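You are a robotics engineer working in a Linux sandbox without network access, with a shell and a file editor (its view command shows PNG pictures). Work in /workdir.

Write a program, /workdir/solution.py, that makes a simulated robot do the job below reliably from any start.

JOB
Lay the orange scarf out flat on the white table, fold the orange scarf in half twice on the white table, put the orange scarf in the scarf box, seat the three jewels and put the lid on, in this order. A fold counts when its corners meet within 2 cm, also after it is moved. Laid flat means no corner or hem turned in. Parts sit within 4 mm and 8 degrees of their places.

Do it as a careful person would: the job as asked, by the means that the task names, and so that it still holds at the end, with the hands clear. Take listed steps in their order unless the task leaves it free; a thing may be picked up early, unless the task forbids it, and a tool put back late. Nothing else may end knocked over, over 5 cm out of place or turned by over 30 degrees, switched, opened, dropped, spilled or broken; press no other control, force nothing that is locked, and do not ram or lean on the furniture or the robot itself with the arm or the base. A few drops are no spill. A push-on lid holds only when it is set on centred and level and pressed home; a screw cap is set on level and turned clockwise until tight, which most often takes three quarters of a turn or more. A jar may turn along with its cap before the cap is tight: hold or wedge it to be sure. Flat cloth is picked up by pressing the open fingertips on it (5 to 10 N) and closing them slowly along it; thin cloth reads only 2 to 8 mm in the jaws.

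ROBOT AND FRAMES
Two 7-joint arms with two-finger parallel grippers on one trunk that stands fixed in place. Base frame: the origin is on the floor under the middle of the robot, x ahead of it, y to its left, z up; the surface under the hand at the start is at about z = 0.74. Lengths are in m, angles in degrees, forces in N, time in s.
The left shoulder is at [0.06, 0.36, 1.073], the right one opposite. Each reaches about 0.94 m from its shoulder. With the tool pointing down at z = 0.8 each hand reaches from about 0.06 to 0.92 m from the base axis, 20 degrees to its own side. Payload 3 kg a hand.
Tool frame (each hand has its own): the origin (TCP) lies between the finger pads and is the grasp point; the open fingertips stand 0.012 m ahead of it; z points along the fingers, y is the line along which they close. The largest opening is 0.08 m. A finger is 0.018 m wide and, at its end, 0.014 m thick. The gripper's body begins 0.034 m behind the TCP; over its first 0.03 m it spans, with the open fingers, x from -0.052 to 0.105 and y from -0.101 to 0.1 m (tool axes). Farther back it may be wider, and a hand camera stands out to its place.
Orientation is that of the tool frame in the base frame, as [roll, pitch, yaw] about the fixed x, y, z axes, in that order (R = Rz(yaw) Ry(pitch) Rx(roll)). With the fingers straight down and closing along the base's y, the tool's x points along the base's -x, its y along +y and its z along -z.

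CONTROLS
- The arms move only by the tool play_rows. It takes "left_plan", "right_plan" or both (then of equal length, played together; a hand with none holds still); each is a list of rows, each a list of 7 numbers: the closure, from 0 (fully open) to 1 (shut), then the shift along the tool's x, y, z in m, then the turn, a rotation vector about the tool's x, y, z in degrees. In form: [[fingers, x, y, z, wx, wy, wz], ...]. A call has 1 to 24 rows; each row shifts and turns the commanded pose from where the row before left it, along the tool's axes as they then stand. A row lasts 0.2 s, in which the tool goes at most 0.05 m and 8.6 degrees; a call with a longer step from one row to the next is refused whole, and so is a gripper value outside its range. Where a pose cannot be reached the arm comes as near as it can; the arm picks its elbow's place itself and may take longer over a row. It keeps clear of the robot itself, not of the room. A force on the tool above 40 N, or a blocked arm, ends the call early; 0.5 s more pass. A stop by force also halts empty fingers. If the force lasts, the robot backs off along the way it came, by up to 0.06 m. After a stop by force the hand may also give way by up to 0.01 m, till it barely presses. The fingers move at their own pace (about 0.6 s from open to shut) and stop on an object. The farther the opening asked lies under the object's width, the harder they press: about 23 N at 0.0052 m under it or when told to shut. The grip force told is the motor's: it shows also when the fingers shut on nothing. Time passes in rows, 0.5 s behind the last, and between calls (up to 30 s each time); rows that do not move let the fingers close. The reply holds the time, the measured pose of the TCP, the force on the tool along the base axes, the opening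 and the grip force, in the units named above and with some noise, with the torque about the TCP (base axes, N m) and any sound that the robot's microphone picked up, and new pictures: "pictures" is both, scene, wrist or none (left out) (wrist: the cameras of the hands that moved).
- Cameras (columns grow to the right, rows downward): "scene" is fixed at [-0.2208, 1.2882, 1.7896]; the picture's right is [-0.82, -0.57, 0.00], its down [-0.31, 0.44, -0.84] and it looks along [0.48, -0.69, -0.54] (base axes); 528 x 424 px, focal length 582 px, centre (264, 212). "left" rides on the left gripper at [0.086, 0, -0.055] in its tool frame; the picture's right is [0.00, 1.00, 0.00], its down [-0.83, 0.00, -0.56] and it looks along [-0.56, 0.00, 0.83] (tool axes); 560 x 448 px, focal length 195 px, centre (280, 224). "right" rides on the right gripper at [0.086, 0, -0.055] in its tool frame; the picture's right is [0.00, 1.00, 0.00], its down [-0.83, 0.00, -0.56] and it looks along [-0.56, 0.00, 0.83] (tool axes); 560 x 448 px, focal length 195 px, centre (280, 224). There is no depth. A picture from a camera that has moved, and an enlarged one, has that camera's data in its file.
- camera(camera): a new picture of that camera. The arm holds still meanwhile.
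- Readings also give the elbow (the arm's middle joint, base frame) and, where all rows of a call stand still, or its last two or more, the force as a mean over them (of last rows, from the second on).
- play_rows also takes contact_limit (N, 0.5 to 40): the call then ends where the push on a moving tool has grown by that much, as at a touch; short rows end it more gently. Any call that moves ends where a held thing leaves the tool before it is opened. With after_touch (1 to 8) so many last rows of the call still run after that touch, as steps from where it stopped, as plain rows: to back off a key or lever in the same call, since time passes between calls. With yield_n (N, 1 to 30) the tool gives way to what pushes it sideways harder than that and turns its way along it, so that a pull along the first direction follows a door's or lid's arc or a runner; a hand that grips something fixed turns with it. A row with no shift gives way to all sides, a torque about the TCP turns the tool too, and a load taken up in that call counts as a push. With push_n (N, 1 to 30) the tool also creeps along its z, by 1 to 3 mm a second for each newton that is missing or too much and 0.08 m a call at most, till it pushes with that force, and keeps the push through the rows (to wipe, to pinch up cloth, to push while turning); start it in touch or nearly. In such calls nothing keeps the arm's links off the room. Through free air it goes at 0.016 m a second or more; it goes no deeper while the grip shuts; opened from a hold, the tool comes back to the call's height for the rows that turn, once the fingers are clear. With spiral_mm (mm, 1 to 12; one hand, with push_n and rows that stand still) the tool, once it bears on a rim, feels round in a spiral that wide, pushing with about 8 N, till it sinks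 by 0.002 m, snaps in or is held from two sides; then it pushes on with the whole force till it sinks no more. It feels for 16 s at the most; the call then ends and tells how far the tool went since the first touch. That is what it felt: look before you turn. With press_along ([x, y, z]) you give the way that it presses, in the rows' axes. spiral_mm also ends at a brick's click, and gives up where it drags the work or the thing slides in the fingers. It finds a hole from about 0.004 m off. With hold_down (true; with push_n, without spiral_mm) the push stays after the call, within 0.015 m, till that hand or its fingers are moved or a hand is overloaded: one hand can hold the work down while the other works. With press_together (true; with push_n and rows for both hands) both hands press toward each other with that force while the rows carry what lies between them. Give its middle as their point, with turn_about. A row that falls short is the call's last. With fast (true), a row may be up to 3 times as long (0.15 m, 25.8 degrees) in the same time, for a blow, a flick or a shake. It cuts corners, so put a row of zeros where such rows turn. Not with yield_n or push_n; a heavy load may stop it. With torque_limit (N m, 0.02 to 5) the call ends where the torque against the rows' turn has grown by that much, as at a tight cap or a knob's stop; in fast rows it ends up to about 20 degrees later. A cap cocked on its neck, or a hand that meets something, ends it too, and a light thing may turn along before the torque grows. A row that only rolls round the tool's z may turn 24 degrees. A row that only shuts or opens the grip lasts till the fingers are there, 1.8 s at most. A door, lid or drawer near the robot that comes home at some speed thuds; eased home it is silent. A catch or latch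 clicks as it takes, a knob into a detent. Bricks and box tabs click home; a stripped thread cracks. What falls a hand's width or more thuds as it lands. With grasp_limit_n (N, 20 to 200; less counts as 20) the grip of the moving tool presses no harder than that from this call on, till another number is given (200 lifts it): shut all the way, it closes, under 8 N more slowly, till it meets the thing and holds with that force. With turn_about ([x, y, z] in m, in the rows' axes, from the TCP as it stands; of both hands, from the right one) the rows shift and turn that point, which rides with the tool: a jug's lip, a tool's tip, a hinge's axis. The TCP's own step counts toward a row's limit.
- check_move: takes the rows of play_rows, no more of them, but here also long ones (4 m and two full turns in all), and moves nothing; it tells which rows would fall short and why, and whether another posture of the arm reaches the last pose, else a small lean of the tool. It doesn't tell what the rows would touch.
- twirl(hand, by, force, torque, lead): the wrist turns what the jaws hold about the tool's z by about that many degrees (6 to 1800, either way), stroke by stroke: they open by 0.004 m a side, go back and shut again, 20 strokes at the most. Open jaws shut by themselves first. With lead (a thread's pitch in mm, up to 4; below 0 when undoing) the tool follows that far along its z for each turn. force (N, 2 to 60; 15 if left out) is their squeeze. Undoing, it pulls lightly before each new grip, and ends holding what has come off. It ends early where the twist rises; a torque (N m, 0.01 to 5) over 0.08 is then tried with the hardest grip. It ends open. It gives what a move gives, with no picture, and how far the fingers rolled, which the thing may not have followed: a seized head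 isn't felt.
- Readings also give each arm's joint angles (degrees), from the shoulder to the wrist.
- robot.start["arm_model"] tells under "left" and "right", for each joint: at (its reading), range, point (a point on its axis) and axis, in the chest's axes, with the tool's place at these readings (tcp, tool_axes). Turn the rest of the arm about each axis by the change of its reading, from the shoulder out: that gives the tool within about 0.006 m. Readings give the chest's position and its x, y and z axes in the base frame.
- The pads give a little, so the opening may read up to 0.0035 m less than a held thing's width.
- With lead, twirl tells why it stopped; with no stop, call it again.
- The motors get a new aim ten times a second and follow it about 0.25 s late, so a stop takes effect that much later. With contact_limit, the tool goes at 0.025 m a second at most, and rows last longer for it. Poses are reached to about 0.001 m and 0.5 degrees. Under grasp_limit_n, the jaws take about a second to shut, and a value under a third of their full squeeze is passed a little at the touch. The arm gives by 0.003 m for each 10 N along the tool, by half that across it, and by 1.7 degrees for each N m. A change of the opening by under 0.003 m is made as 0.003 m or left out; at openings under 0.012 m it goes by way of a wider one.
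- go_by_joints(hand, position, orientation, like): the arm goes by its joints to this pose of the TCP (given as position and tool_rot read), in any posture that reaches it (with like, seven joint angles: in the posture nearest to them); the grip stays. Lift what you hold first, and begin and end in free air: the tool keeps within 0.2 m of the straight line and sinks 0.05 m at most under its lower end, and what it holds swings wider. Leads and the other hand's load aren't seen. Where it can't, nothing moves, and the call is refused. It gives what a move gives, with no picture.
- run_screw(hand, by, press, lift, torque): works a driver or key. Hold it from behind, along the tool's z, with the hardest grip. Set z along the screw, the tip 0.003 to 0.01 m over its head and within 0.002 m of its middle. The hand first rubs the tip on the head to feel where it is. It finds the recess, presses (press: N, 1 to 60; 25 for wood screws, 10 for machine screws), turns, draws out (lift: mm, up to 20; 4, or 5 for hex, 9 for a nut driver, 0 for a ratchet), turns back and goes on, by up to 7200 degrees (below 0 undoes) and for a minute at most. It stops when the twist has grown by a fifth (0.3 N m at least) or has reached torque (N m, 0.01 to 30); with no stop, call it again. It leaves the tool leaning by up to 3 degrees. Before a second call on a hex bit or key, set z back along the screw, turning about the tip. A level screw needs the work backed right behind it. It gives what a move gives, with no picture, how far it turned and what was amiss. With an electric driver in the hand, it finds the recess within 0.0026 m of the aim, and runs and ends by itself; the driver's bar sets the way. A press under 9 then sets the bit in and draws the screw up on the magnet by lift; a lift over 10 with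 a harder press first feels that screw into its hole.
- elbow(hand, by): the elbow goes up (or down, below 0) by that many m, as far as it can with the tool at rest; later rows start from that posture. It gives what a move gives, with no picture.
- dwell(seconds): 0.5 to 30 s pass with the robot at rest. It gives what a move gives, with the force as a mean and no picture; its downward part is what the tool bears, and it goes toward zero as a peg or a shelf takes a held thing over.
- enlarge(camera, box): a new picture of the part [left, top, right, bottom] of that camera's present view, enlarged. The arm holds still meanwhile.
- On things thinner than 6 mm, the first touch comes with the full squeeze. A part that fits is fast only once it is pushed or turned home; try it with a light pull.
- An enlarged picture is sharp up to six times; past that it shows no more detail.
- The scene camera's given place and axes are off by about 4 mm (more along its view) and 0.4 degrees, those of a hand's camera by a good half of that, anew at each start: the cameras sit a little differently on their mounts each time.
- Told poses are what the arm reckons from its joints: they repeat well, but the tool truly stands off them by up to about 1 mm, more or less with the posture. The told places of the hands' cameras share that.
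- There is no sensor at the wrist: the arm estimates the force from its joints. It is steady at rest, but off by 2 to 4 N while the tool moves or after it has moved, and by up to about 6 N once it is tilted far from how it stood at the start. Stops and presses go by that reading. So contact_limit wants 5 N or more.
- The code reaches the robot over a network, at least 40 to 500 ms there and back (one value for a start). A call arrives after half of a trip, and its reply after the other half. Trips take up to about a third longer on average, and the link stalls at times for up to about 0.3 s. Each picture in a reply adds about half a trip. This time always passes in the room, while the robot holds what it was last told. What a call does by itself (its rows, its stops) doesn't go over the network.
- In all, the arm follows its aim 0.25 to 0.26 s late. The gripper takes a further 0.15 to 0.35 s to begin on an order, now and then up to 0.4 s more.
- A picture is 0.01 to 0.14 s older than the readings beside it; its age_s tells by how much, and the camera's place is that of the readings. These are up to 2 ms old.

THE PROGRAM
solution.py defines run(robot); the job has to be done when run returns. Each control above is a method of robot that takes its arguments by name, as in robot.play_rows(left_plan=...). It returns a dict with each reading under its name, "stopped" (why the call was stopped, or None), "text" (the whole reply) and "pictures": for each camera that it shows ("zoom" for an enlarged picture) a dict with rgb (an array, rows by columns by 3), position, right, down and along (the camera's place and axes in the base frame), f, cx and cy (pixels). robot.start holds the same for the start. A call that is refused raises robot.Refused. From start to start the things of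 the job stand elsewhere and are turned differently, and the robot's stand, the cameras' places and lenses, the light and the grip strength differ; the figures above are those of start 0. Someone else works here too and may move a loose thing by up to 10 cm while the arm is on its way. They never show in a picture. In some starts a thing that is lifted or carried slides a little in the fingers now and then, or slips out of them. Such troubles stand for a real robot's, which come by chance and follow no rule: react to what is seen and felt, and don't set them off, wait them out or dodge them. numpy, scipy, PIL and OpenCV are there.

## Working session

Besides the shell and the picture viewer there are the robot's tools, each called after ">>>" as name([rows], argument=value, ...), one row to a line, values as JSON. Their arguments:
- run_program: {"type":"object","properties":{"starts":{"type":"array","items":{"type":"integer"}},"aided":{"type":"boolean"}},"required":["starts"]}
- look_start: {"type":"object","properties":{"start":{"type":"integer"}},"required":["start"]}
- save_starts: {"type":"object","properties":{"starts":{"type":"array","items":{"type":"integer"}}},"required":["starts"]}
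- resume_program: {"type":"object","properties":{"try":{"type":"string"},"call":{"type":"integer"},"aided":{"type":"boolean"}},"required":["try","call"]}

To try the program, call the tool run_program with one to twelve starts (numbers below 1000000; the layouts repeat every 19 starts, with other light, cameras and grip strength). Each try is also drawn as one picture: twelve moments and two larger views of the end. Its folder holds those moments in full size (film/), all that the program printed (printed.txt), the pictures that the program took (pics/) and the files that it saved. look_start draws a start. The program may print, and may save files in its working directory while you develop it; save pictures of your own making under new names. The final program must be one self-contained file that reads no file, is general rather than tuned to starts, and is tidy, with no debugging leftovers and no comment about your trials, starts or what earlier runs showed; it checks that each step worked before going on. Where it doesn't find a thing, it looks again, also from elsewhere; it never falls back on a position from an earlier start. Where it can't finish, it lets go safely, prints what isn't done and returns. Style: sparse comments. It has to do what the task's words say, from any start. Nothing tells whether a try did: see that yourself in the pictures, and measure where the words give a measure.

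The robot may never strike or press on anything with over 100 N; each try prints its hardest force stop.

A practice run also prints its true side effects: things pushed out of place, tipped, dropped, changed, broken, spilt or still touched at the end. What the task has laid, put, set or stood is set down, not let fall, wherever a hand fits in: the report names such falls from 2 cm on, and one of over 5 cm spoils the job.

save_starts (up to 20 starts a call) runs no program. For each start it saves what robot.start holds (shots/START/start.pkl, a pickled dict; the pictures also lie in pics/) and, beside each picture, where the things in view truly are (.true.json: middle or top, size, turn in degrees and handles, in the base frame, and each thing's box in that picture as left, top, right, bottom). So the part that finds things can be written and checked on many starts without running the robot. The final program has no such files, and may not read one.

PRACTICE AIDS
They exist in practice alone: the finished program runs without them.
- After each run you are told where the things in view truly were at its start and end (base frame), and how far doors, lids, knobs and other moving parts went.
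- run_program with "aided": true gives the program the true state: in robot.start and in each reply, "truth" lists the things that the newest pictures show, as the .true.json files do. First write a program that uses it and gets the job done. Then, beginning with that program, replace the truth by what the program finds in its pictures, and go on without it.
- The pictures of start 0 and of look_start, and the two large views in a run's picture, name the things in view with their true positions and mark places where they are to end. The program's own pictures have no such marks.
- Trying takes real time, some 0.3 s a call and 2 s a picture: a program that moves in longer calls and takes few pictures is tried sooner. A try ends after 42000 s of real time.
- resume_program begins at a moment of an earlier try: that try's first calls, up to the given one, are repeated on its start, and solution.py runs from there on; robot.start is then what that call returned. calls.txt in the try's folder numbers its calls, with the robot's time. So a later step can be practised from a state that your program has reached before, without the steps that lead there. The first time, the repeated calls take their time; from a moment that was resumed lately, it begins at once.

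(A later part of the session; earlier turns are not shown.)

View /workdir/pics/a.png

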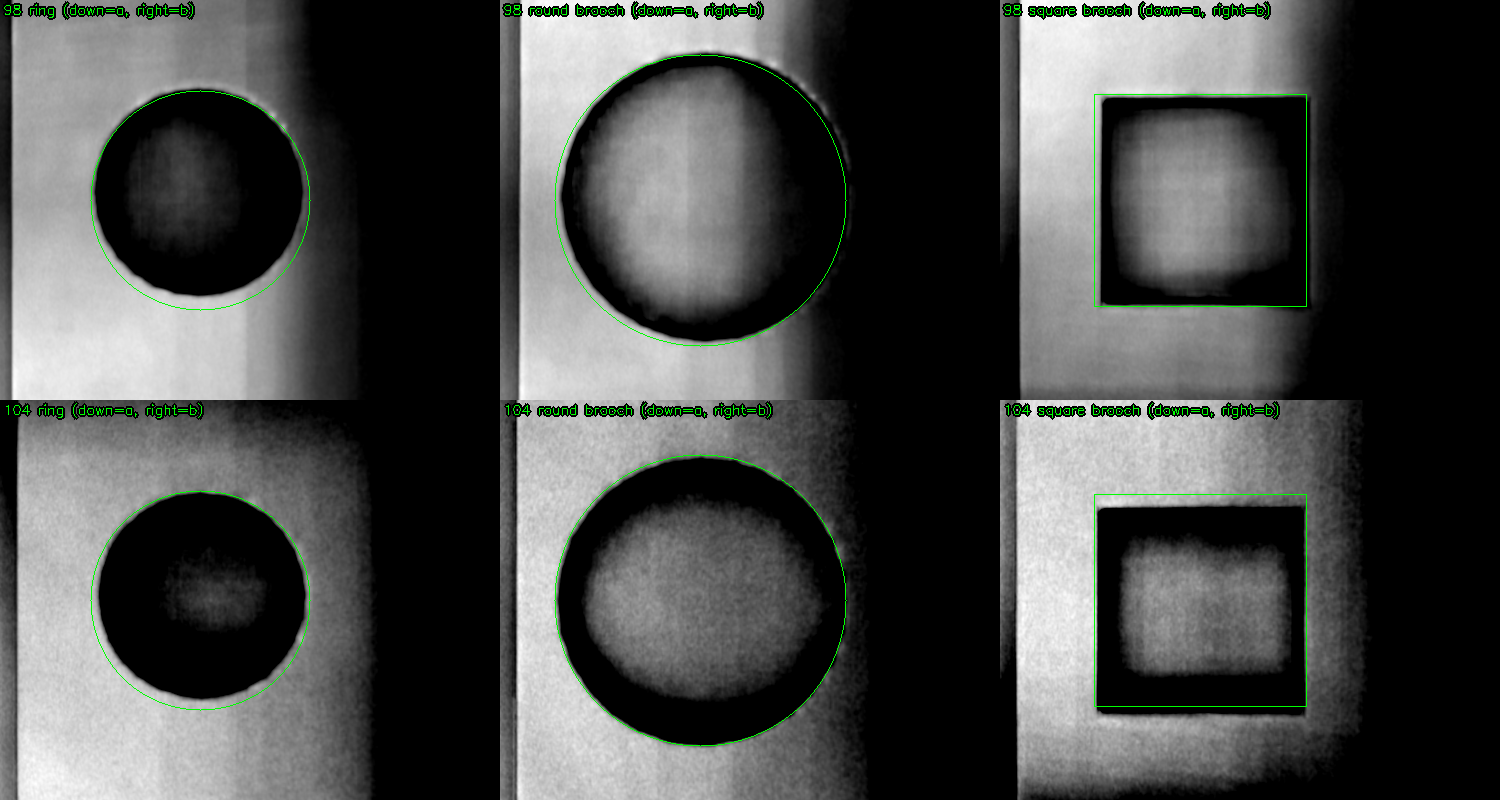

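```bash
cd /workdir && wc -l src/*.py && cat build.sh && cat src/a_base.py
```

```text
  366 src/a_base.py
  117 src/b_rig.py
  326 src/c_table.py
  379 src/d_scarf.py
   31 src/dev.py
 1219 total
#!/bin/bash
cd /workdir
cat src/a_base.py src/dev.py src/b_rig.py src/c_table.py src/d_scarf.py $(ls src/e_*.py 2>/dev/null) > /tmp/full.py
if [ "$1" = final ]; then cat src/a_base.py src/b_rig.py src/c_table.py src/d_scarf.py $(ls src/e_*.py 2>/dev/null) | grep -v '#D$' > solution.py; else cp /tmp/full.py solution.py; fi
python3 -m py_compile solution.py && wc -l solution.py
"""Lays the scarf flat, folds it twice, packs it with the three jewels and closes the box."""
import cv2
import numpy as np
from scipy import ndimage
from scipy.optimize import least_squares
from scipy.spatial import cKDTree
from scipy.spatial.transform import Rotation

HANDS = ('left', 'right')
SIDE = {'left': 1, 'right': -1}
OTHER = {'left': 'right', 'right': 'left'}
OPEN = 0.08
TIP = 0.012
CAMERA_OFFSET = 0.086
REACH = 0.79
WIDE, FULL = (105, 0, 455, 280), (0, 0, 560, 448)
CARRY = 0.062

TABLE = 0.74
TABLE_SIZE = (0.51, 1.28)
SCARF = 0.345
BOX_SIZE, BOX_TOP = np.array([0.222, 0.278]), TABLE + 0.046
LID_SIZE, LID_TOP = np.array([0.231, 0.287]), TABLE + 0.020
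KNOB = 0.025
INSERT_TOP = TABLE + 0.029
INSIDE = (0.0, -0.028)
POCKETS = {'ring': (-0.0667, 0.106), 'round brooch': (0.0, 0.106), 'square brooch': (0.0667, 0.106)}
WIDTH = {'ring': 0.029, 'round brooch': 0.040, 'square brooch': 0.028}
DEPTH = {'ring': 0.011, 'round brooch': 0.007, 'square brooch': 0.007}


class Trouble(Exception):
    """A step did not work out."""


# ---------------------------------------------------------------- geometry

def unit(v):
    return np.asarray(v, float) / np.linalg.norm(v)


def heading(v):
    return float(np.degrees(np.arctan2(v[1], v[0])))


def toward(yaw):
    return np.array([np.cos(np.radians(yaw)), np.sin(np.radians(yaw))])


def span(p, q):
    return np.linalg.norm(np.asarray(p)[..., :2] - np.asarray(q)[..., :2], axis=-1)


def nearest(angle, to, period=360):
    return to + (angle - to + period / 2) % period - period / 2


def raised(xy, z):
    xy = np.asarray(xy, float)
    return np.concatenate([xy, np.broadcast_to(z, xy.shape[:-1])[..., None]], -1)


def shoulder(hand):
    return np.array([0.06, 0.36 * SIDE[hand]])


def reaches(hand, xy):
    return span(xy, shoulder(hand)) < REACH


def easy_yaw(hand, xy):
    """The yaw at which the wrist is in the middle of its range."""
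    return heading(np.asarray(xy)[:2] - shoulder(hand)) - 45 * SIDE[hand]


class Frame:
    """A place and a turn on the table."""

    def __init__(self, xy, yaw=0.0):
        self.xy, self.yaw = np.array(xy[:2], float), float(yaw)
        self.axes = np.array([toward(yaw), toward(yaw + 90)])

    def at(self, a, b):
        return self.xy + np.stack(np.broadcast_arrays(a, b), -1) @ self.axes

    def local(self, points):
        return (np.asarray(points)[..., :2] - self.xy) @ self.axes.T

    def distance(self, points, size):
        beyond = np.abs(self.local(points)) - np.asarray(size) / 2
        return np.linalg.norm(np.maximum(beyond, 0), axis=-1) + np.minimum(beyond.max(-1), 0)

    def border(self, size):
        along, end = np.linspace(-0.5, 0.5, 25), np.full(25, 0.5)
        return self.at(np.r_[along, along, end, -end] * size[0], np.r_[end, -end, along, along] * size[1])

    def grid(self, size, step):
        a, b = (np.arange(-s / 2, s / 2, step) + step / 2 for s in size)
        return self.at(a[:, None], b[None, :])


def rectangle(points, yaw=None):
    """The smallest rectangle round the points: its first axis is the one nearest yaw, or the short one."""
    centre, size, angle = cv2.minAreaRect((points * 1000).astype(np.float32))
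    size = np.array(size) / 1000
    swap = size[0] > size[1] if yaw is None else abs(nearest(angle, yaw, 180) - yaw) > 45
    if swap:
        size, angle = size[::-1], angle + 90
    return Frame(np.array(centre) / 1000, nearest(angle, yaw or 0, 180)), size


# ---------------------------------------------------------------- vision

class View:
    """A picture with its camera, and with the table's colour made neutral."""

    def __init__(self, picture, white, mount):
        self.rgb = cv2.GaussianBlur((picture['rgb'] / white).astype(np.float32), (0, 0), 0.7)
        self.focal = picture['f']
        self.centre = np.array([picture['cx'], picture['cy']]) - 0.5
        self.told = (np.array(picture['position'], float),
                     np.array([picture['right'], picture['down'], picture['along']], float).T)
        self.set_mount(mount)

    def set_mount(self, mount):
        origin, axes = self.told
        self.origin = origin + axes @ mount[:3]
        self.axes = axes @ Rotation.from_rotvec(mount[3:]).as_matrix()

    def pixel(self, points):
        local = (points - self.origin) @ self.axes
        return self.centre + self.focal * local[..., :2] / np.maximum(local[..., 2:], 1e-4)

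    def ray(self, pixels):
        return raised((pixels - self.centre) / self.focal, 1.0) @ self.axes.T

    def on_level(self, pixels, z):
        ray = self.ray(pixels)
        return self.origin[:2] + ray[..., :2] * ((z - self.origin[2]) / ray[..., 2])[..., None]

    def sample(self, points):
        """The colours at a grid of points; black where they are out of view."""
        pixels = np.clip(self.pixel(points), -9, 9999).astype(np.float32)
        return cv2.remap(self.rgb, pixels[..., 0], pixels[..., 1], cv2.INTER_LINEAR)


def table_white(picture):
    """The colour cast of a picture from above, read off the table top."""
    view = View(picture, np.ones(3), np.zeros(6))
    pixels = view.sample(raised(Frame((0.63, 0.7 * view.origin[1])).grid((0.38, 0.6), 0.004), TABLE)).reshape(-1, 3)
    pale = pixels[(pixels.min(1) > 0.64 * pixels.max(1)) & (pixels.max(1) < 252)]
    return np.median(pale / pale[:, :1], 0)


class Colours:
    """Colour classes of a white-balanced picture."""

    def __init__(self, rgb):
        red, green, blue = np.moveaxis(rgb + 2.0, -1, 0)
        self.seen = rgb.sum(-1) > 0
        self.warmth = warmth = 1 - blue / red
        hue = (green - blue) / np.maximum(red - blue, 1)
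        lit = red > 22
        self.orange = lit & (warmth > 0.4) & (hue > 0.3) & (hue < 0.57)
        self.gold = lit & (warmth > 0.42) & (hue >= 0.59) & (hue < 0.9)
        self.red = lit & (green < 0.82 * red) & (abs(blue - green) < 0.22 * (red - green))
        self.teal = (green > 1.4 * red) & (green > 45)
        self.purple = (green < 0.8 * red) & (blue - green > 0.35 * (red - green))
        self.warm = (warmth > 0.15) & (hue > 0.25) & (hue < 0.9)


def disc(radius):
    return cv2.getStructuringElement(cv2.MORPH_ELLIPSE, (2 * max(1, round(radius)) + 1,) * 2)


def morph(mask, operation, radius):
    return cv2.morphologyEx(mask.astype(np.uint8), operation, disc(radius)).astype(bool)


def blobs(mask, least):
    """The connected parts of a mask that have at least so many cells, the largest first."""
    labels, _ = ndimage.label(mask)
    sizes = np.bincount(labels.ravel())[1:]
    return [labels == i + 1 for i in np.argsort(-sizes) if sizes[i] >= least]


def convex(mask):
    hull = cv2.convexHull(cv2.findNonZero(mask.astype(np.uint8)))
    return cv2.fillConvexPoly(np.zeros(mask.shape, np.uint8), hull, 1).astype(bool)


def cloth_mask(rgb, step):
    colours = Colours(rgb)
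    core = morph(colours.orange, cv2.MORPH_OPEN, 0.002 / step)
    body = blobs(morph(core, cv2.MORPH_CLOSE, 0.009 / step), 4e-4 / step ** 2)
    if not body:
        return np.zeros_like(core)
    fringe = morph(body[0], cv2.MORPH_DILATE, 0.012 / step) & colours.warm
    jewel = morph(colours.gold & (colours.warmth > 0.5), cv2.MORPH_OPEN, 0.001 / step)
    mask = morph((body[0] & core) | (fringe & ~jewel), cv2.MORPH_OPEN, 0.001 / step)
    return ndimage.binary_fill_holes(blobs(mask, 1)[0])


def table_border(view, frame, width, depth):
    """How far along the frame's first axis the bright table top begins."""
    grid = frame.grid((depth, width), 0.002)
    rgb = view.sample(raised(grid, TABLE))
    light = np.log(rgb[..., 2] + 5)
    rise = np.where((rgb[4:, :, 0] > 0) & (rgb[:-4, :, 0] > 0), light[4:] - light[:-4], 0)
    profile = np.median(rise, 1)
    if profile.max() < 0.1:
        raise Trouble('the edge of the table was not seen')
    return frame.local(grid[np.argmax(profile) + 2, 0])[0]


def rim_pixels(view, frame, size, top, reach):
    """Pixels on the outline of a purple cuboid, with the side and the height of each."""
    found = []
    blur = 14
    step = 2.5 * np.linalg.norm(raised(frame.xy, top) - view.origin) / view.focal / (blur - 2)
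    inward = np.arange(reach + blur * step, -reach - blur * step, -step)
    for axis in (0, 1):
        for sign in (-1, 1):
            wall_shows = sign * frame.local(view.origin)[axis] > size[axis] / 2
            z = TABLE if wall_shows else top
            across = sign * (size[axis] / 2 + inward)[None, :]
            along = np.linspace(-0.42, 0.42, 28)[:, None] * size[1 - axis]
            points = raised(frame.at(*((across, along) if axis == 0 else (along, across))), z)
            rgb = view.sample(points)
            colours = Colours(rgb)
            for line, green, purple, seen in zip(points, rgb[..., 1], colours.purple, colours.seen):
                first = np.argmax(purple)
                if not blur < first < len(line) - blur or not seen[first - blur:first + blur + 1].all():
                    continue
                drop = np.maximum(-np.diff(green[first - blur:first + blur + 1]), 0) ** 2
                if green[first - blur] > 1.3 * green[first + blur]:
                    edge = first - blur + 0.5 + drop @ np.arange(len(drop)) / drop.sum()
                    found.append([*view.pixel(line[0] + edge * (line[1] - line[0])), z, axis, sign])
    return np.array(found).reshape(-1, 5)


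def rim_errors(view, rim, frame, size):
    axis = rim[:, 3].astype(int)
    local = frame.local(view.on_level(rim[:, :2], rim[:, 2]))
    return rim[:, 4] * local[np.arange(len(rim)), axis] - size[axis] / 2


def fit_cuboid(view, frame, size, top):
    """Refines the place of the box or the lid on its outline; None if the outline does not fit."""
    for reach in (0.04, 0.015, 0.008):
        rim = rim_pixels(view, frame, size, top, reach)
        if min((rim[:, 3] == axis).sum() for axis in (0, 1)) < 16:
            return None
        fit = least_squares(lambda v: rim_errors(view, rim, Frame(v, v[2]), size), [*frame.xy, frame.yaw],
                            loss='soft_l1', f_scale=0.002, x_scale=[1, 1, 400])
        frame = Frame(fit.x, fit.x[2])
    return frame if np.median(np.abs(fit.fun)) < 0.004 and len(rim) > 50 else None


def find_cuboids(view, area):
    """The box and the lid among the purple things on the table."""
    step, found = 0.003, {}
    grid = area.grid(TABLE_SIZE, step)
    purple = Colours(view.sample(raised(grid, TABLE + 0.03))).purple
    purple = sum(blobs(purple, 12), np.zeros_like(purple))
    for group in blobs(morph(purple, cv2.MORPH_DILATE, 0.03 / step), 0.02 / step ** 2):
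        blob = group & purple
        frame, size = rectangle(grid[blob])
        if np.abs(size - LID_SIZE).max() > 0.05:
            continue
        solid = blob.sum() * step ** 2 > 0.55 * size.prod()
        frame = fit_cuboid(view, frame, *((LID_SIZE, LID_TOP) if solid else (BOX_SIZE, BOX_TOP)))
        if frame:
            found['lid' if solid else 'box'] = frame
    return found


def turned_to_insert(view, box):
    """The box's frame with its second axis toward the insert."""
    def warmth(end):
        strip = Frame(box.at(0, end * 0.1), box.yaw).grid((0.16, 0.04), 0.003)
        colours = Colours(view.sample(raised(strip, INSERT_TOP)))
        return np.median(colours.warmth[~colours.purple])
    return box if warmth(1) > warmth(-1) else Frame(box.xy, box.yaw + 180)


def find_jewels(view, grid, step, floor=TABLE, allowed=True):
    """The jewels that show on a grid over the table, as the points that each covers."""
    colours = Colours(view.sample(raised(grid, floor + 0.016)))
    found = {}

    def take(name, mask, least, most):
        mask = mask & allowed
        for group in blobs(morph(mask, cv2.MORPH_DILATE, 0.004 / step), least / step ** 2):
            blob = convex(group & mask)
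            if least < blob.sum() * step ** 2 < most and (group & mask).sum() > 0.2 * blob.sum():
                found[name] = grid[blob]
                return

    red = morph(colours.red, cv2.MORPH_OPEN, 0.002 / step)
    cloth = morph(colours.orange, cv2.MORPH_OPEN, 0.004 / step)
    take('round brooch', morph(colours.teal, cv2.MORPH_OPEN, 0.002 / step), 3e-4, 16e-4)
    take('square brooch', red, 2e-4, 9e-4)
    take('ring', colours.gold & ~morph(red, cv2.MORPH_DILATE, 0.016 / step) & ~morph(cloth, cv2.MORPH_CLOSE, 0.008 / step),
         3.5e-4, 16e-4)
    return found


def hanging_outline(view, hold):
    """How far the hanging scarf spreads to the picture's two sides, at each depth under the hold."""
    step = 0.0015
    ahead = unit(hold[:2] - view.origin[:2])
    left = np.array([-ahead[1], ahead[0]])
    depths, offsets = np.arange(0.13, 0.53, step), np.arange(-0.16, 0.16, step)
    points = raised(hold[:2] + offsets[None, :, None] * left + 0 * depths[:, None, None], hold[2] - depths[:, None])
    rgb = view.sample(points)
    colours = Colours(rgb)
    upper = (depths[:, None] < 0.22) & (np.abs(offsets) < 0.04) & colours.orange
    if upper.sum() < 200:
        raise Trouble('the hanging scarf was not seen')
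    bright = rgb[..., 0] > 0.42 * np.percentile(rgb[upper][:, 0], 75)
    mask = morph(morph(colours.orange & bright, cv2.MORPH_OPEN, 1), cv2.MORPH_CLOSE, 0.008 / step)
    mask = max(blobs(mask, 1), key=lambda blob: (blob & upper).sum())
    mask |= morph(mask, cv2.MORPH_DILATE, 0.003 / step) & bright & colours.warm & (colours.warmth > 0.25)
    spread = {sign: np.where(mask, sign * offsets, -1).max(1) for sign in (1, -1)}
    row = np.flatnonzero(mask.any(1))[-1]
    return depths, spread, points[row][mask[row]].mean(0)


def shoulders(depths, spread):
    """Steps in the outline of the hanging scarf, as (side, depth, distance from the axis, size of the step)."""
    found = []
    for sign, width in spread.items():
        below = np.array([width[i + 6:i + 20].max(initial=-1) for i in range(len(width))])
        size = np.where((depths > 0.22) & (depths < 0.36) & (below > -1), width - below, 0)
        size = size + 1e-7 * np.arange(len(size))
        for i in np.flatnonzero((size > 0.006) & (size == ndimage.maximum_filter1d(size, 21))):
            top = i - np.argmax(width[i::-1][:6])
            found.append((sign, depths[top], width[top], size[i]))
    return found


def sharpness(points, tip, radius):
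    """The share of a disc round the tip that the cloth covers: a quarter at a flat corner."""
    return (span(points, tip) < radius).sum() * 1e-6 / (np.pi * radius ** 2)


class Sheet:
    """The scarf from above: its points a millimetre apart, the rectangle round them and their corners."""

    def __init__(self, points):
        self.points = points
        self.frame, self.size = rectangle(points, 0)
        self.area = len(points) * 1e-6
        local = self.frame.local(points)
        self.corner, self.missing = {}, {}
        for key in ((-1, 1), (-1, -1), (1, 1), (1, -1)):
            self.corner[key] = points[np.argmax(local @ key)]
            self.missing[key] = span(self.corner[key], self.frame.at(*(key * self.size / 2)))

    def square_at(self, key):
        return all(0.2 < sharpness(self.points, self.corner[key], radius) < 0.32 for radius in (0.04, 0.08))

    def matches(self, size, slack, corner_slack):
        return (np.abs(self.size - size).max() < slack and max(self.missing.values()) < corner_slack
                and self.area > 0.9 * self.size.prod())
```

```bash
cd /workdir && cat src/dev.py src/b_rig.py
```

```text
import os, pickle, sys, time  #D
class Dev:  #D
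    def __init__(s):  #D
        s.truth, s.t, s.pics, s.cap = {}, 0, [], 420  #D
        try: s.start = int(os.getcwd().split('start')[-1])  #D
        except ValueError: s.start = 0  #D
        s.var = s.start // 19; s.t0 = time.time()  #D
    def log(s, *a):  #D
        f = lambda v: np.round(v, 4).tolist() if isinstance(v, (np.ndarray, float, np.floating)) else v  #D
        print(f'{s.t:5.0f}|{(time.time() - s.t0) / 60:.0f}', *map(f, a), file=open('log.txt', 'a'))  #D
    def reply(s, r):  #D
        s.t = r.get('clock', s.t); s.last = r  #D
        if s.t > s.cap: s.cap = 1e9; s.log('CAP'); raise SystemExit  #D
        if r.get('truth'): s.truth = {**s.truth, **{t['name']: t for t in r['truth']}}  #D
        ex = [x[:170] for x in r.get('text', '').split('\n') if not x.startswith(('left_', 'right_', 'chest', 'clock', 'left joints allow', 'right joints allow')) and 'changed by as much as was asked' not in x]  #D
        if ex and s.t and 'zoom' not in r.get('pictures', {}): s.log('   TEXT', ex)  #D
    def picture(s, r, hand, rig):  #D
        s.reply(r)  #D
        s.pics.append(dict(pic=r['pictures']['zoom'], tag=sys._getframe(2).f_code.co_name, hand=hand, t=s.t, truth=s.truth, pose=dict(rig.pose), mount=rig.mount[hand], white=rig.white.get(hand)))  #D
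        pickle.dump(s.pics[-1], open('log.pkl', 'ab'))  #D
    def cloth(s, tag, *a):  #D
        t = s.truth.get('orange scarf', {})  #D
        s.log(tag, *a, str(t.get('own_corners')).replace(' ', '').replace('0.', '.'), t.get('lies_open'))  #D
    def trouble(s, trouble, rig):  #D
        import traceback; s.log('TROUBLE', trouble, [f.name for f in traceback.extract_tb(sys.exc_info()[2])], {h: p.round(3).tolist() for h, p in rig.pose.items()}, rig.width)  #D
    def true(s, name):  #D
        t = s.truth.get({'ring': 'scarf ring', 'box': 'scarf box', 'lid': 'scarf box lid'}.get(name, name), {})  #D
        return t.get('centre'), t.get('yaw'), t.get('tilt')  #D
D = Dev()  #D


# ---------------------------------------------------------------- arms

def tool_axes(pose):
    return Rotation.from_euler('ZXY', [pose[3], pose[5], 180 - pose[4]], degrees=True).as_matrix()


class Rig:
    """Moves the hands and takes pictures.

    A pose is x, y, z, yaw, lean, roll and the gap of the jaws. With the three angles at zero the
    fingers point down and the camera is on the robot's side; lean tips the hand over its camera.
    """

    KEYS = ('x', 'y', 'z', 'yaw', 'lean', 'roll', 'gap')

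    def __init__(self, robot):
        self.robot = robot
        self.pose, self.axes, self.width, self.white = {}, {}, {}, {}
        self.mount = {hand: np.zeros(6) for hand in HANDS}
        self.read(robot.start)
        if not self.pose: self.read(robot.dwell(seconds=0.5))  #D
        self.gap = dict(self.width)
        self.gap = {h: 0 if w < 0.01 else w for h, w in self.width.items()}  #D

    def read(self, reply):
        D.reply(reply)  #D
        for hand in HANDS:
            if hand + '_position' not in reply: continue  #D
            position = np.array(reply[hand + '_position'], float)
            turn = Rotation.from_euler('xyz', reply[hand + '_tool_rot'], degrees=True)
            yaw, roll, pitch = turn.as_euler('ZXY', degrees=True)
            before = self.pose[hand][3] if hand in self.pose else easy_yaw(hand, position)
            self.pose[hand] = np.array([*position, nearest(yaw, before), 180 - pitch % 360, roll])
            self.axes[hand] = turn.as_matrix()
            self.width[hand] = reply[hand + '_grip_width']
        return reply

    def plan(self, legs):
        hands = [hand for hand in HANDS if any(hand in leg for leg in legs)]
        now = {hand: np.append(self.pose[hand], self.gap[hand]) for hand in hands}
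        axes = dict(self.axes)
        rows, poses = {hand: [] for hand in hands}, {hand: [] for hand in hands}
        for leg in legs:
            change, count = {}, leg.get('rows', 1)
            for hand in hands:
                goal = now[hand].copy()
                for key, value in leg.get(hand, {}).items():
                    goal[slice(2) if key == 'xy' else self.KEYS.index(key)] = value
                change[hand] = move = goal - now[hand]
                count = max(count, np.linalg.norm(move[:3]) / leg.get('step', 0.048),
                            np.hypot(abs(move[3]) + abs(move[5]), move[4]) / 8.3)
            count = int(np.ceil(count - 1e-6))
            for hand in hands:
                for _ in range(count):
                    now[hand] = now[hand] + change[hand] / count
                    turned = tool_axes(now[hand])
                    shift = axes[hand].T @ change[hand][:3] / count
                    turn = Rotation.from_matrix(axes[hand].T @ turned).as_rotvec(degrees=True)
                    rows[hand].append([float(v) for v in (np.clip(1 - now[hand][6] / OPEN, 0, 1), *shift, *turn)])
                    poses[hand].append(now[hand])
                    axes[hand] = turned
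        return rows, poses

    def play(self, *legs, **options):
        """Plays legs of the form {hand: {key: value}, 'step': m a row, 'rows': at least so many}.

        With options a stop is an outcome and is returned; without, a stop or a missed pose is a Trouble.
        """
        rows, poses = self.plan(legs)
        total = len(next(iter(rows.values())))
        for first in range(0, total, 24):
            last = min(first + 24, total) - 1
            reply = self.read(self.robot.play_rows(**{f'{hand}_plan': rows[hand][first:last + 1] for hand in rows}, **options))
            for hand in rows:
                self.gap[hand] = max(poses[hand][last][6], 0.0)
            if reply['stopped'] and options:
                return reply['stopped']
            if reply['stopped']:
                raise Trouble(reply['stopped'])
            for hand in rows:
                error = np.abs(self.pose[hand] - poses[hand][last][:6])
                if 'push_n' not in options and (error[:3].max() > 0.012 or error[3:].max() > 5):
                    raise Trouble(f'the {hand} hand did not reach its pose')
        return None

    def go(self, hand, **target):
        self.play({hand: target})

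    def travel(self, hand, xy, z, yaw, cruise=0.88, **more):
        """Takes a hand over the things on the table to a pose."""
        legs = [{hand: dict(z=cruise)}] if self.pose[hand][2] < cruise - 0.005 else []
        legs.append({hand: {'xy': xy, 'z': max(z, cruise), 'yaw': yaw, 'lean': 0, 'roll': 0, **more}})
        self.play(*legs, *([{hand: dict(z=z)}] if z < cruise else []))

    def park(self, *hands):
        goal = {hand: dict(xy=(0.36, 0.6 * SIDE[hand]), z=1.05, yaw=0, lean=0, roll=0, gap=OPEN) for hand in hands
                if span(self.pose[hand], (0.36, 0.6 * SIDE[hand])) > 0.02}
        low = {hand: dict(z=0.9) for hand in goal if self.pose[hand][2] < 0.87}
        if goal:
            self.play(*([low] if low else []), goal)

    def look(self, hand, box=WIDE, around=None, radius=0.0):
        """An enlarged picture of a part of the hand camera's view, or of a ball round a point."""
        if around is not None:
            local = self.axes[hand].T @ (around - self.pose[hand][:3]) - (CAMERA_OFFSET, 0, -0.055)
            right, down, along = local[1], local @ (-0.83, 0, -0.56), local @ (-0.56, 0, 0.83)
            half = np.clip(230 * radius / along, 40, 224) * np.array([1.25, 1.0])
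            middle = np.clip(np.array([280, 224]) + 195 * np.array([right, down]) / along, half, (560, 448) - half)
            box = (*(middle - half), *(middle + half))
        picture = self.robot.enlarge(camera=hand, box=[int(v) for v in box])
        D.picture(picture, hand, self)  #D
        picture = picture['pictures']['zoom']
        if hand not in self.white:
            self.white[hand] = table_white(picture)
        return View(picture, self.white[hand], self.mount[hand])
```

```bash
cd /workdir && cat src/c_table.py
```

```text
# ---------------------------------------------------------------- the table and the rigid things

class Bench:
    """Keeps track of what is on the table, and moves the jewels and the lid."""

    def __init__(self, rig):
        self.rig = rig
        self.table = self.edge = self.box = self.lid = self.work = None
        self.work_size = np.array([0.44, 0.43])
        self.jewels, self.seated = {}, []
        self.cloth = np.zeros((0, 2))
        self.held = {}

    def survey(self, hands=HANDS):
        """Looks over the table with the free hands, again from other places if the box or the lid is not seen."""
        rig = self.rig
        for x, y, z in ((0.54, 0.4, 1.18), (0.5, 0.33, 1.25), (0.58, 0.47, 1.2)):
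            rig.play({hand: dict(z=max(rig.pose[hand][2], 0.9)) for hand in hands},
                     {hand: dict(xy=(x, y * SIDE[hand]), z=z, yaw=0, lean=0, roll=0, gap=OPEN) for hand in hands})
            views = [rig.look(hand) for hand in hands]
            if self.table is None:
                self.edge = 0.42 + table_border(views[0], Frame((0.42, y)), 0.25, 0.2)
                end = -0.6 + table_border(views[1], Frame((self.edge + 0.25, -0.6), 90), 0.25, 0.36)
                self.table = Frame((self.edge + TABLE_SIZE[0] / 2, end + 0.008 + TABLE_SIZE[1] / 2))
            rig.play({hands[0]: dict(y=0.0), **{hand: dict(xy=(0.36, -0.6), z=1.05) for hand in hands[1:]}})
            views.insert(0, rig.look(hands[0]))
            found = {}
            for view in views:
                found.update({name: (frame, view) for name, frame in find_cuboids(view, self.table).items()})
            if 'box' in found and self.box:
                self.box = Frame(found['box'][0].xy, nearest(found['box'][0].yaw, self.box.yaw, 180))
            elif 'box' in found:
                self.box = turned_to_insert(*found['box'][::-1])
            if 'lid' in found:
                self.lid = found['lid'][0]
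            if all(name in found or hand not in hands for name, hand in (('box', 'left'), ('lid', 'right'))):
                break
        else:
            raise Trouble('the box or the lid was not found')
        self.note_small_things(views)
        D.log('survey', self.edge, self.table.xy, D.truth.get('white table', {}).get('top'), 'box', self.box.xy, self.box.yaw, D.true('box'), 'lid', self.lid.xy, self.lid.yaw, D.true('lid'), {n: p.round(3).tolist() for n, p in self.jewels.items()})  #D

    def note_small_things(self, views):
        step = 0.0015
        grid = self.table.grid(TABLE_SIZE, step)
        allowed = (self.box.distance(grid, BOX_SIZE) > 0.005) & (self.lid.distance(grid, LID_SIZE) > 0.012)
        sightings, cloth = [], np.zeros(grid.shape[:2], bool)
        for view in views:
            for name, points in find_jewels(view, grid, step, allowed=allowed).items():
                sightings.append((-abs(points[:, 1].mean() - view.origin[1]), name, points.mean(0)))
            cloth |= cloth_mask(view.sample(raised(grid, TABLE + 0.005)), step)
        self.jewels = {name: xy for name, xy in self.jewels.items() if min(abs(xy[1] - view.origin[1]) for view in views) > 0.3}
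        self.jewels.update({name: xy for _, name, xy in sorted(sightings, key=lambda s: s[0]) if name not in self.seated})
        self.cloth = grid[::4, ::4][cloth[::4, ::4]]

    def room(self, points, but=None):
        """The distance from points on the table to the nearest thing."""
        gaps = [self.box.distance(points, BOX_SIZE)]
        gaps += [span(points, xy) - WIDTH[name] * 0.6 for name, xy in self.jewels.items() if name != but]
        if but != 'lid':
            gaps.append(self.lid.distance(points, LID_SIZE))
        if len(self.cloth) and but != 'scarf':
            gaps.append(cKDTree(self.cloth).query(points)[0])
        return np.min(gaps, 0)

    def finger_room(self, xy, yaw, gap, but):
        tips = Frame(xy, yaw).at(np.array([-0.01, 0.01])[:, None], np.array([-0.016, 0, 0, 0.016]) + gap / 2 * np.array([-1, -1, 1, 1]))
        return self.room(tips, but).min()

    def choose_work_area(self):
        """The strip of the table on which the scarf is handled: beside the box, as central as may be."""
        outline = self.box.border(BOX_SIZE)
        limit = outline[outline[:, 0] < self.edge + self.work_size[0], 1].min(initial=1) - self.work_size[1] / 2
        lid_limit = self.lid.border(LID_SIZE)[:, 1].max() + self.work_size[1] / 2
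        self.work = Frame((self.edge + self.work_size[0] / 2, min(limit - 0.002, np.clip(lid_limit + 0.002, 0.0, 0.07))))
        D.log('work', self.work.xy)  #D

    def in_the_way(self):
        names = [name for name, xy in self.jewels.items() if self.work.distance(xy, self.work_size) < 0.025]
        return ['lid'] * bool(self.work.distance(self.lid.border(LID_SIZE), self.work_size).min() < -0.008) + names

    def free_spot(self, name, wish, hands, keep_out=False):
        """The free place nearest the wished one, within the reach of these hands."""
        spots = self.table.grid(TABLE_SIZE, 0.015).reshape(-1, 2)
        spots = spots[np.all([reaches(hand, spots) for hand in hands], 0)]
        if name == 'lid':
            shapes = [(yaw, Frame((0, 0), yaw).grid(LID_SIZE + 0.02, 0.025).reshape(-1, 2)) for yaw in (self.lid.yaw, 0, 90)]
        else:
            shapes = [(0, np.array([radius * toward(yaw) for yaw in range(0, 360, 30) for radius in (0.02, 0.05)]))]
        options = []
        for yaw, shape in shapes:
            points = spots[:, None] + shape
            fits = (self.table.distance(points, TABLE_SIZE) < -0.003) & (self.room(points, name) > 0.018)
            if keep_out:
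                fits &= self.work.distance(points, self.work_size) > 0.005
            options += [Frame(xy, yaw) for xy in spots[fits.all(1)]]
        if not options:
            raise Trouble(f'there is no free place for the {name}')
        return min(options, key=lambda frame: span(frame.xy, wish))

    def grip_yaw(self, hand, name, xy, turn=None):
        """The yaw that leaves the fingers the most room round a jewel, and that room."""
        easy = easy_yaw(hand, xy) + 30 * SIDE[hand]
        yaws = easy + np.arange(-90, 90, 15) if turn is None else nearest(turn, easy, 90) + np.array([-90, 0, 90])
        rooms = [self.finger_room(xy, yaw, WIDTH[name] + 0.016, name) for yaw in yaws]
        return max(zip(yaws, rooms), key=lambda option: min(option[1], 0.015) - 2e-5 * abs(option[0] - easy))

    def close_look(self, hand, name, xy, yaw, floor=TABLE):
        """A jewel's middle and turn, seen from straight above; None if it is not there."""
        post = xy + CAMERA_OFFSET * toward(yaw)
        self.rig.travel(hand, post if reaches(hand, post) else xy, floor + 0.125, yaw, gap=WIDTH[name] + 0.016)
        view = self.rig.look(hand, around=raised(xy, floor), radius=0.045)
        points = find_jewels(view, Frame(xy).grid((0.09, 0.09), 0.0004), 0.0004, floor).get(name)
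        D.log('close', name, None if points is None else points.mean(0), None if points is None else rectangle(points, 0)[0].yaw, D.true(name))  #D
        return None if points is None else Frame(points.mean(0), rectangle(points, 0)[0].yaw)

    def make_way(self, hand):
        if self.rig.gap[OTHER[hand]] > 0:
            self.rig.park(OTHER[hand])

    def take_jewel(self, hand, name):
        rig = self.rig
        self.make_way(hand)
        for _ in range(3):
            xy = self.jewels[name]
            jewel = self.close_look(hand, name, xy, self.grip_yaw(hand, name, xy)[0])
            if jewel is None:
                raise Trouble(f'the {name} is not where it was')
            self.jewels[name] = jewel.xy
            if span(jewel.xy, xy) < 0.015:
                break
        yaw = self.grip_yaw(hand, name, jewel.xy, jewel.yaw if name == 'square brooch' else None)[0]
        height = TIP + DEPTH[name] + 0.001
        rig.play({hand: dict(xy=jewel.xy, yaw=yaw, z=TABLE + 0.07)})
        view = rig.look(hand, around=raised(jewel.xy, TABLE + 0.01), radius=0.035)
        points = find_jewels(view, jewel.grid((0.08, 0.08), 0.0005), 0.0005).get(name)
        if points is None or span(points.mean(0), jewel.xy) > 0.011:
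            raise Trouble(f'the {name} has moved')
        self.grip(hand, name, jewel.xy, WIDTH[name], height)
        del self.jewels[name]

    def grip(self, hand, name, xy, width, height):
        rig = self.rig
        if rig.play({hand: dict(xy=xy, z=TABLE + height), 'step': 0.005}, contact_limit=12):
            raise Trouble(f'the fingers met something above the {name}')
        rig.play({hand: dict(gap=0)}, {'rows': 1})
        D.log('grip', name, rig.width[hand], rig.pose[hand], D.true(name))  #D
        if not -0.006 < rig.width[hand] - width < 0.003:
            raise Trouble(f'the {name} was missed')
        self.held[hand] = (name, width, height)
        rig.play({hand: dict(z=TABLE + height + 0.012), 'step': 0.006}, {hand: dict(z=TABLE + height + CARRY), 'step': 0.03})

    def carry(self, hand, xy, yaw):
        self.rig.play({hand: dict(xy=xy, yaw=yaw, z=TABLE + self.held[hand][2] + CARRY), 'step': 0.04})

    def lower(self, hand, z, margin=0.012):
        """Lowers what a hand holds till it touches, to z at the lowest."""
        self.rig.play({hand: dict(z=z + margin), 'step': 0.025}, {'rows': 1})
        self.rig.play({hand: dict(z=z), 'step': 0.002}, contact_limit=6)

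    def release(self, hand):
        _, width, _ = self.held.pop(hand)
        self.rig.play({hand: dict(gap=width + 0.008)}, {'rows': 2}, {hand: dict(z=self.rig.pose[hand][2] + 0.03), 'step': 0.015},
                      {hand: dict(z=0.88)})

    def set_down(self, hand, spot):
        name, _, height = self.held[hand]
        yaw = self.rig.pose[hand][3]
        if name == 'lid':
            yaw = nearest(spot.yaw, easy_yaw(hand, spot.xy), 180)
        else:
            yaw = nearest(yaw, easy_yaw(hand, spot.xy), 90)
        self.carry(hand, spot.xy, yaw)
        self.lower(hand, TABLE + height - 0.002)
        self.release(hand)
        if name == 'lid':
            self.lid = spot
        else:
            self.jewels[name] = spot.xy
        D.log('set down', name, spot.xy)  #D

    def measure(self, hand, frame, size, top, yaw, z=1.0):
        """The place of the box or the lid, seen from above it."""
        self.rig.travel(hand, frame.xy, z, yaw)
        view = self.rig.look(hand)
        frame = fit_cuboid(view, frame, size, top)
        if frame is None:
            raise Trouble('the box or the lid is not where it was')
        return frame, view

    def take_lid(self, hand):
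        rig = self.rig
        self.make_way(hand)
        yaw = nearest(self.lid.yaw, easy_yaw(hand, self.lid.xy), 180)
        self.lid, _ = self.measure(hand, self.lid, LID_SIZE, LID_TOP, yaw)
        yaw = nearest(self.lid.yaw, yaw, 180)
        D.log('lid', self.lid.xy, self.lid.yaw, D.true('lid'))  #D
        height = LID_TOP - TABLE + TIP + 0.005
        rig.play({hand: dict(xy=self.lid.xy, yaw=yaw, z=TABLE + height + 0.045, gap=0.045)})
        again = fit_cuboid(rig.look(hand, FULL), self.lid, LID_SIZE, LID_TOP)
        D.log('lid low', again and again.xy, again and again.yaw)  #D
        self.grip(hand, 'lid', self.lid.xy, KNOB, height)
        rig.look(hand, FULL); D.log('lid up', rig.pose[hand], D.true('lid'))  #D

    def let_go(self, hand):
        """Sets down the jewel or the lid in a hand, if there is one, and lifts the hand clear."""
        rig = self.rig
        name, width, _ = self.held.get(hand, (None, 0, 0))
        if name and rig.width[hand] > width / 2:
            rig.go(hand, z=max(rig.pose[hand][2], TABLE + self.held[hand][2] + CARRY))
            self.set_down(hand, self.free_spot(name, rig.pose[hand][:2], [hand]))
        self.held.pop(hand, None)
        rig.play({hand: dict(gap=min(OPEN, rig.width[hand] + 0.012))}, {'rows': 2}, grasp_limit_n=200)
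        rig.go(hand, z=max(rig.pose[hand][2], 0.9))

    def move(self, hand, name, spot):
        if name == 'lid':
            self.take_lid(hand)
        else:
            self.take_jewel(hand, name)
        self.set_down(hand, spot)

    def clear_with_left(self):
        """Takes the jewels that lie free in the work area to beside the box."""
        for name in self.in_the_way():
            if name != 'lid' and reaches('left', self.jewels[name]) and self.grip_yaw('left', name, self.jewels[name])[1] > 0.008:
                self.move('left', name, self.free_spot(name, (self.edge, self.box.xy[1] + 0.1), ['left'], True))

    def clear_with_right(self):
        """Takes the lid and the other jewels out of the work area while the scarf is held aside."""
        for _ in range(4):
            try:
                self.survey(['right'])
                self.cloth = self.cloth[:0]
                for name in self.in_the_way():
                    wish = self.lid.xy if name == 'lid' else (self.edge, self.work.xy[1] - 0.3)
                    self.move('right', name, self.free_spot(name, wish, ['right'], True))
                return self.rig.park('right')
            except Trouble as trouble:
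                print(f'Trying again: {trouble}.')
                D.trouble(trouble, self.rig)  #D
                self.let_go('right')
        raise Trouble('the work area could not be cleared')

    def calibrate(self, hand, frame, size, top):
        """Finds how a hand's camera sits on its mount, from views of the box's or the lid's outline."""
        self.rig.park(OTHER[hand])
        views = []
        for turn, z in ((80, 1.0), (0, 1.12), (-80, 1.0)):
            frame, view = self.measure(hand, frame, size, top, easy_yaw(hand, frame.xy) + turn * SIDE[hand], z)
            views.append((view, rim_pixels(view, frame, size, top, 0.005)))
        doubt = np.array([0.003] * 3 + [0.006] * 3 + [0.0005] * 2)

        def errors(v):
            parts = [v[:8] / doubt * 0.0005]
            for view, rim in views:
                view.set_mount(v[:6])
                parts.append(rim_errors(view, rim, Frame(v[8:10], v[10]), size + v[6:8]))
            return np.concatenate(parts)

        fit = least_squares(errors, [0] * 8 + [*frame.xy, frame.yaw], loss='soft_l1', f_scale=0.0005,
                            x_scale=[*doubt, 0.003, 0.003, 0.5])
        D.log('calib', hand, (fit.x * 1000).round(1), np.median(np.abs(fit.fun)) * 1000, D.true('box' if top == BOX_TOP else 'lid'))  #D
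        if np.median(np.abs(fit.fun)) > 0.0008:
            raise Trouble('the box or the lid moved while it was measured')
        self.rig.mount[hand] = fit.x[:6]
        return Frame(fit.x[8:10], fit.x[10])

    def prepare(self):
        self.survey()
        if self.work is None:
            self.lid = self.calibrate('right', self.lid, LID_SIZE, LID_TOP)
            self.box = self.calibrate('left', self.box, BOX_SIZE, BOX_TOP)
            self.choose_work_area()

    def bring_to_left(self, name):
        xy = self.lid.xy if name == 'lid' else self.jewels[name]
        if span(xy, shoulder('left')) > REACH - 0.05:
            self.move('right', name, self.free_spot(name, (self.edge + 0.15, 0.0), HANDS))

    def seat(self, name):
        rig = self.rig
        self.bring_to_left(name)
        rig.park('right')
        yaw = nearest(self.box.yaw + 90, easy_yaw('left', self.box.xy), 180)
        self.box, _ = self.measure('left', self.box, BOX_SIZE, BOX_TOP, yaw, 0.98)
        pocket, yaw = self.box.at(*POCKETS[name]), nearest(self.box.yaw + 90, yaw, 180)
        D.log('box', self.box.xy, self.box.yaw, D.true('box'))  #D
        rig.travel('left', pocket + CAMERA_OFFSET * toward(yaw), 0.88, yaw); rig.look('left', around=raised(pocket, INSERT_TOP), radius=0.04)  #D
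        self.take_jewel('left', name)
        height = self.held['left'][2]
        self.carry('left', pocket, yaw)
        again = fit_cuboid(rig.look('left', FULL), self.box, BOX_SIZE, BOX_TOP); D.log('box low', again and again.xy, again and again.yaw, D.true(name))  #D
        rig.play({'left': dict(xy=pocket, yaw=yaw, z=INSERT_TOP + height + 0.006), 'step': 0.015}, {'rows': 1})
        rig.play({'left': dict(xy=pocket, z=INSERT_TOP + height - DEPTH[name] - 0.004), 'step': 0.002}, contact_limit=6)
        sunk = INSERT_TOP + height - rig.pose['left'][2]
        rig.look('left', around=raised(pocket, INSERT_TOP), radius=0.04); D.log('seat', name, pocket, rig.pose['left'], sunk, D.true(name), D.true('box'))  #D
        if sunk < 0.004 or D.start % 2:
            rig.play({'left': {}, 'rows': 3}, push_n=8, spiral_mm=3)
            sunk = INSERT_TOP + height - rig.pose['left'][2]
            rig.look('left', around=raised(pocket, INSERT_TOP), radius=0.04); D.log('spiral', name, rig.pose['left'], sunk, D.true(name), D.true('box'))  #D
        self.release('left')
        jewel = self.close_look('left', name, pocket, yaw, INSERT_TOP - DEPTH[name])
        self.seated.append(name)

    def close_box(self):
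        rig = self.rig
        self.bring_to_left('lid')
        rig.park('right')
        yaw = nearest(self.box.yaw, easy_yaw('left', self.box.xy), 180)
        self.box, _ = self.measure('left', self.box, BOX_SIZE, BOX_TOP, yaw)
        self.take_lid('left')
        height = self.held['left'][2]
        yaw = nearest(self.box.yaw, yaw, 180)
        self.carry('left', self.box.xy, yaw)
        rig.look('left', FULL); D.log('over', rig.pose['left'], D.true('lid'), D.true('box'))  #D
        rig.play({'left': dict(xy=self.box.xy, yaw=yaw, z=BOX_TOP + height + 0.005), 'step': 0.008}, {'rows': 1})
        rig.play({'left': dict(xy=self.box.xy, yaw=yaw, z=BOX_TOP + height - 0.022), 'step': 0.002}, contact_limit=6)
        rig.look('left', FULL); D.log('touch', rig.pose['left'], BOX_TOP + height - rig.pose['left'][2], D.true('lid'), D.true('box'))  #D
        for push in (12, 28):  #D
            rig.play({'left': {}, 'rows': 10}, push_n=push)  #D
            rig.look('left', FULL); D.log('pushed', rig.pose['left'], BOX_TOP + height - rig.pose['left'][2], D.true('lid'), D.true('box'))  #D
        self.release('left')
        rig.go('left', z=1.0); rig.look('left'); D.log('end', D.true('lid'), D.true('box'))  #D
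```

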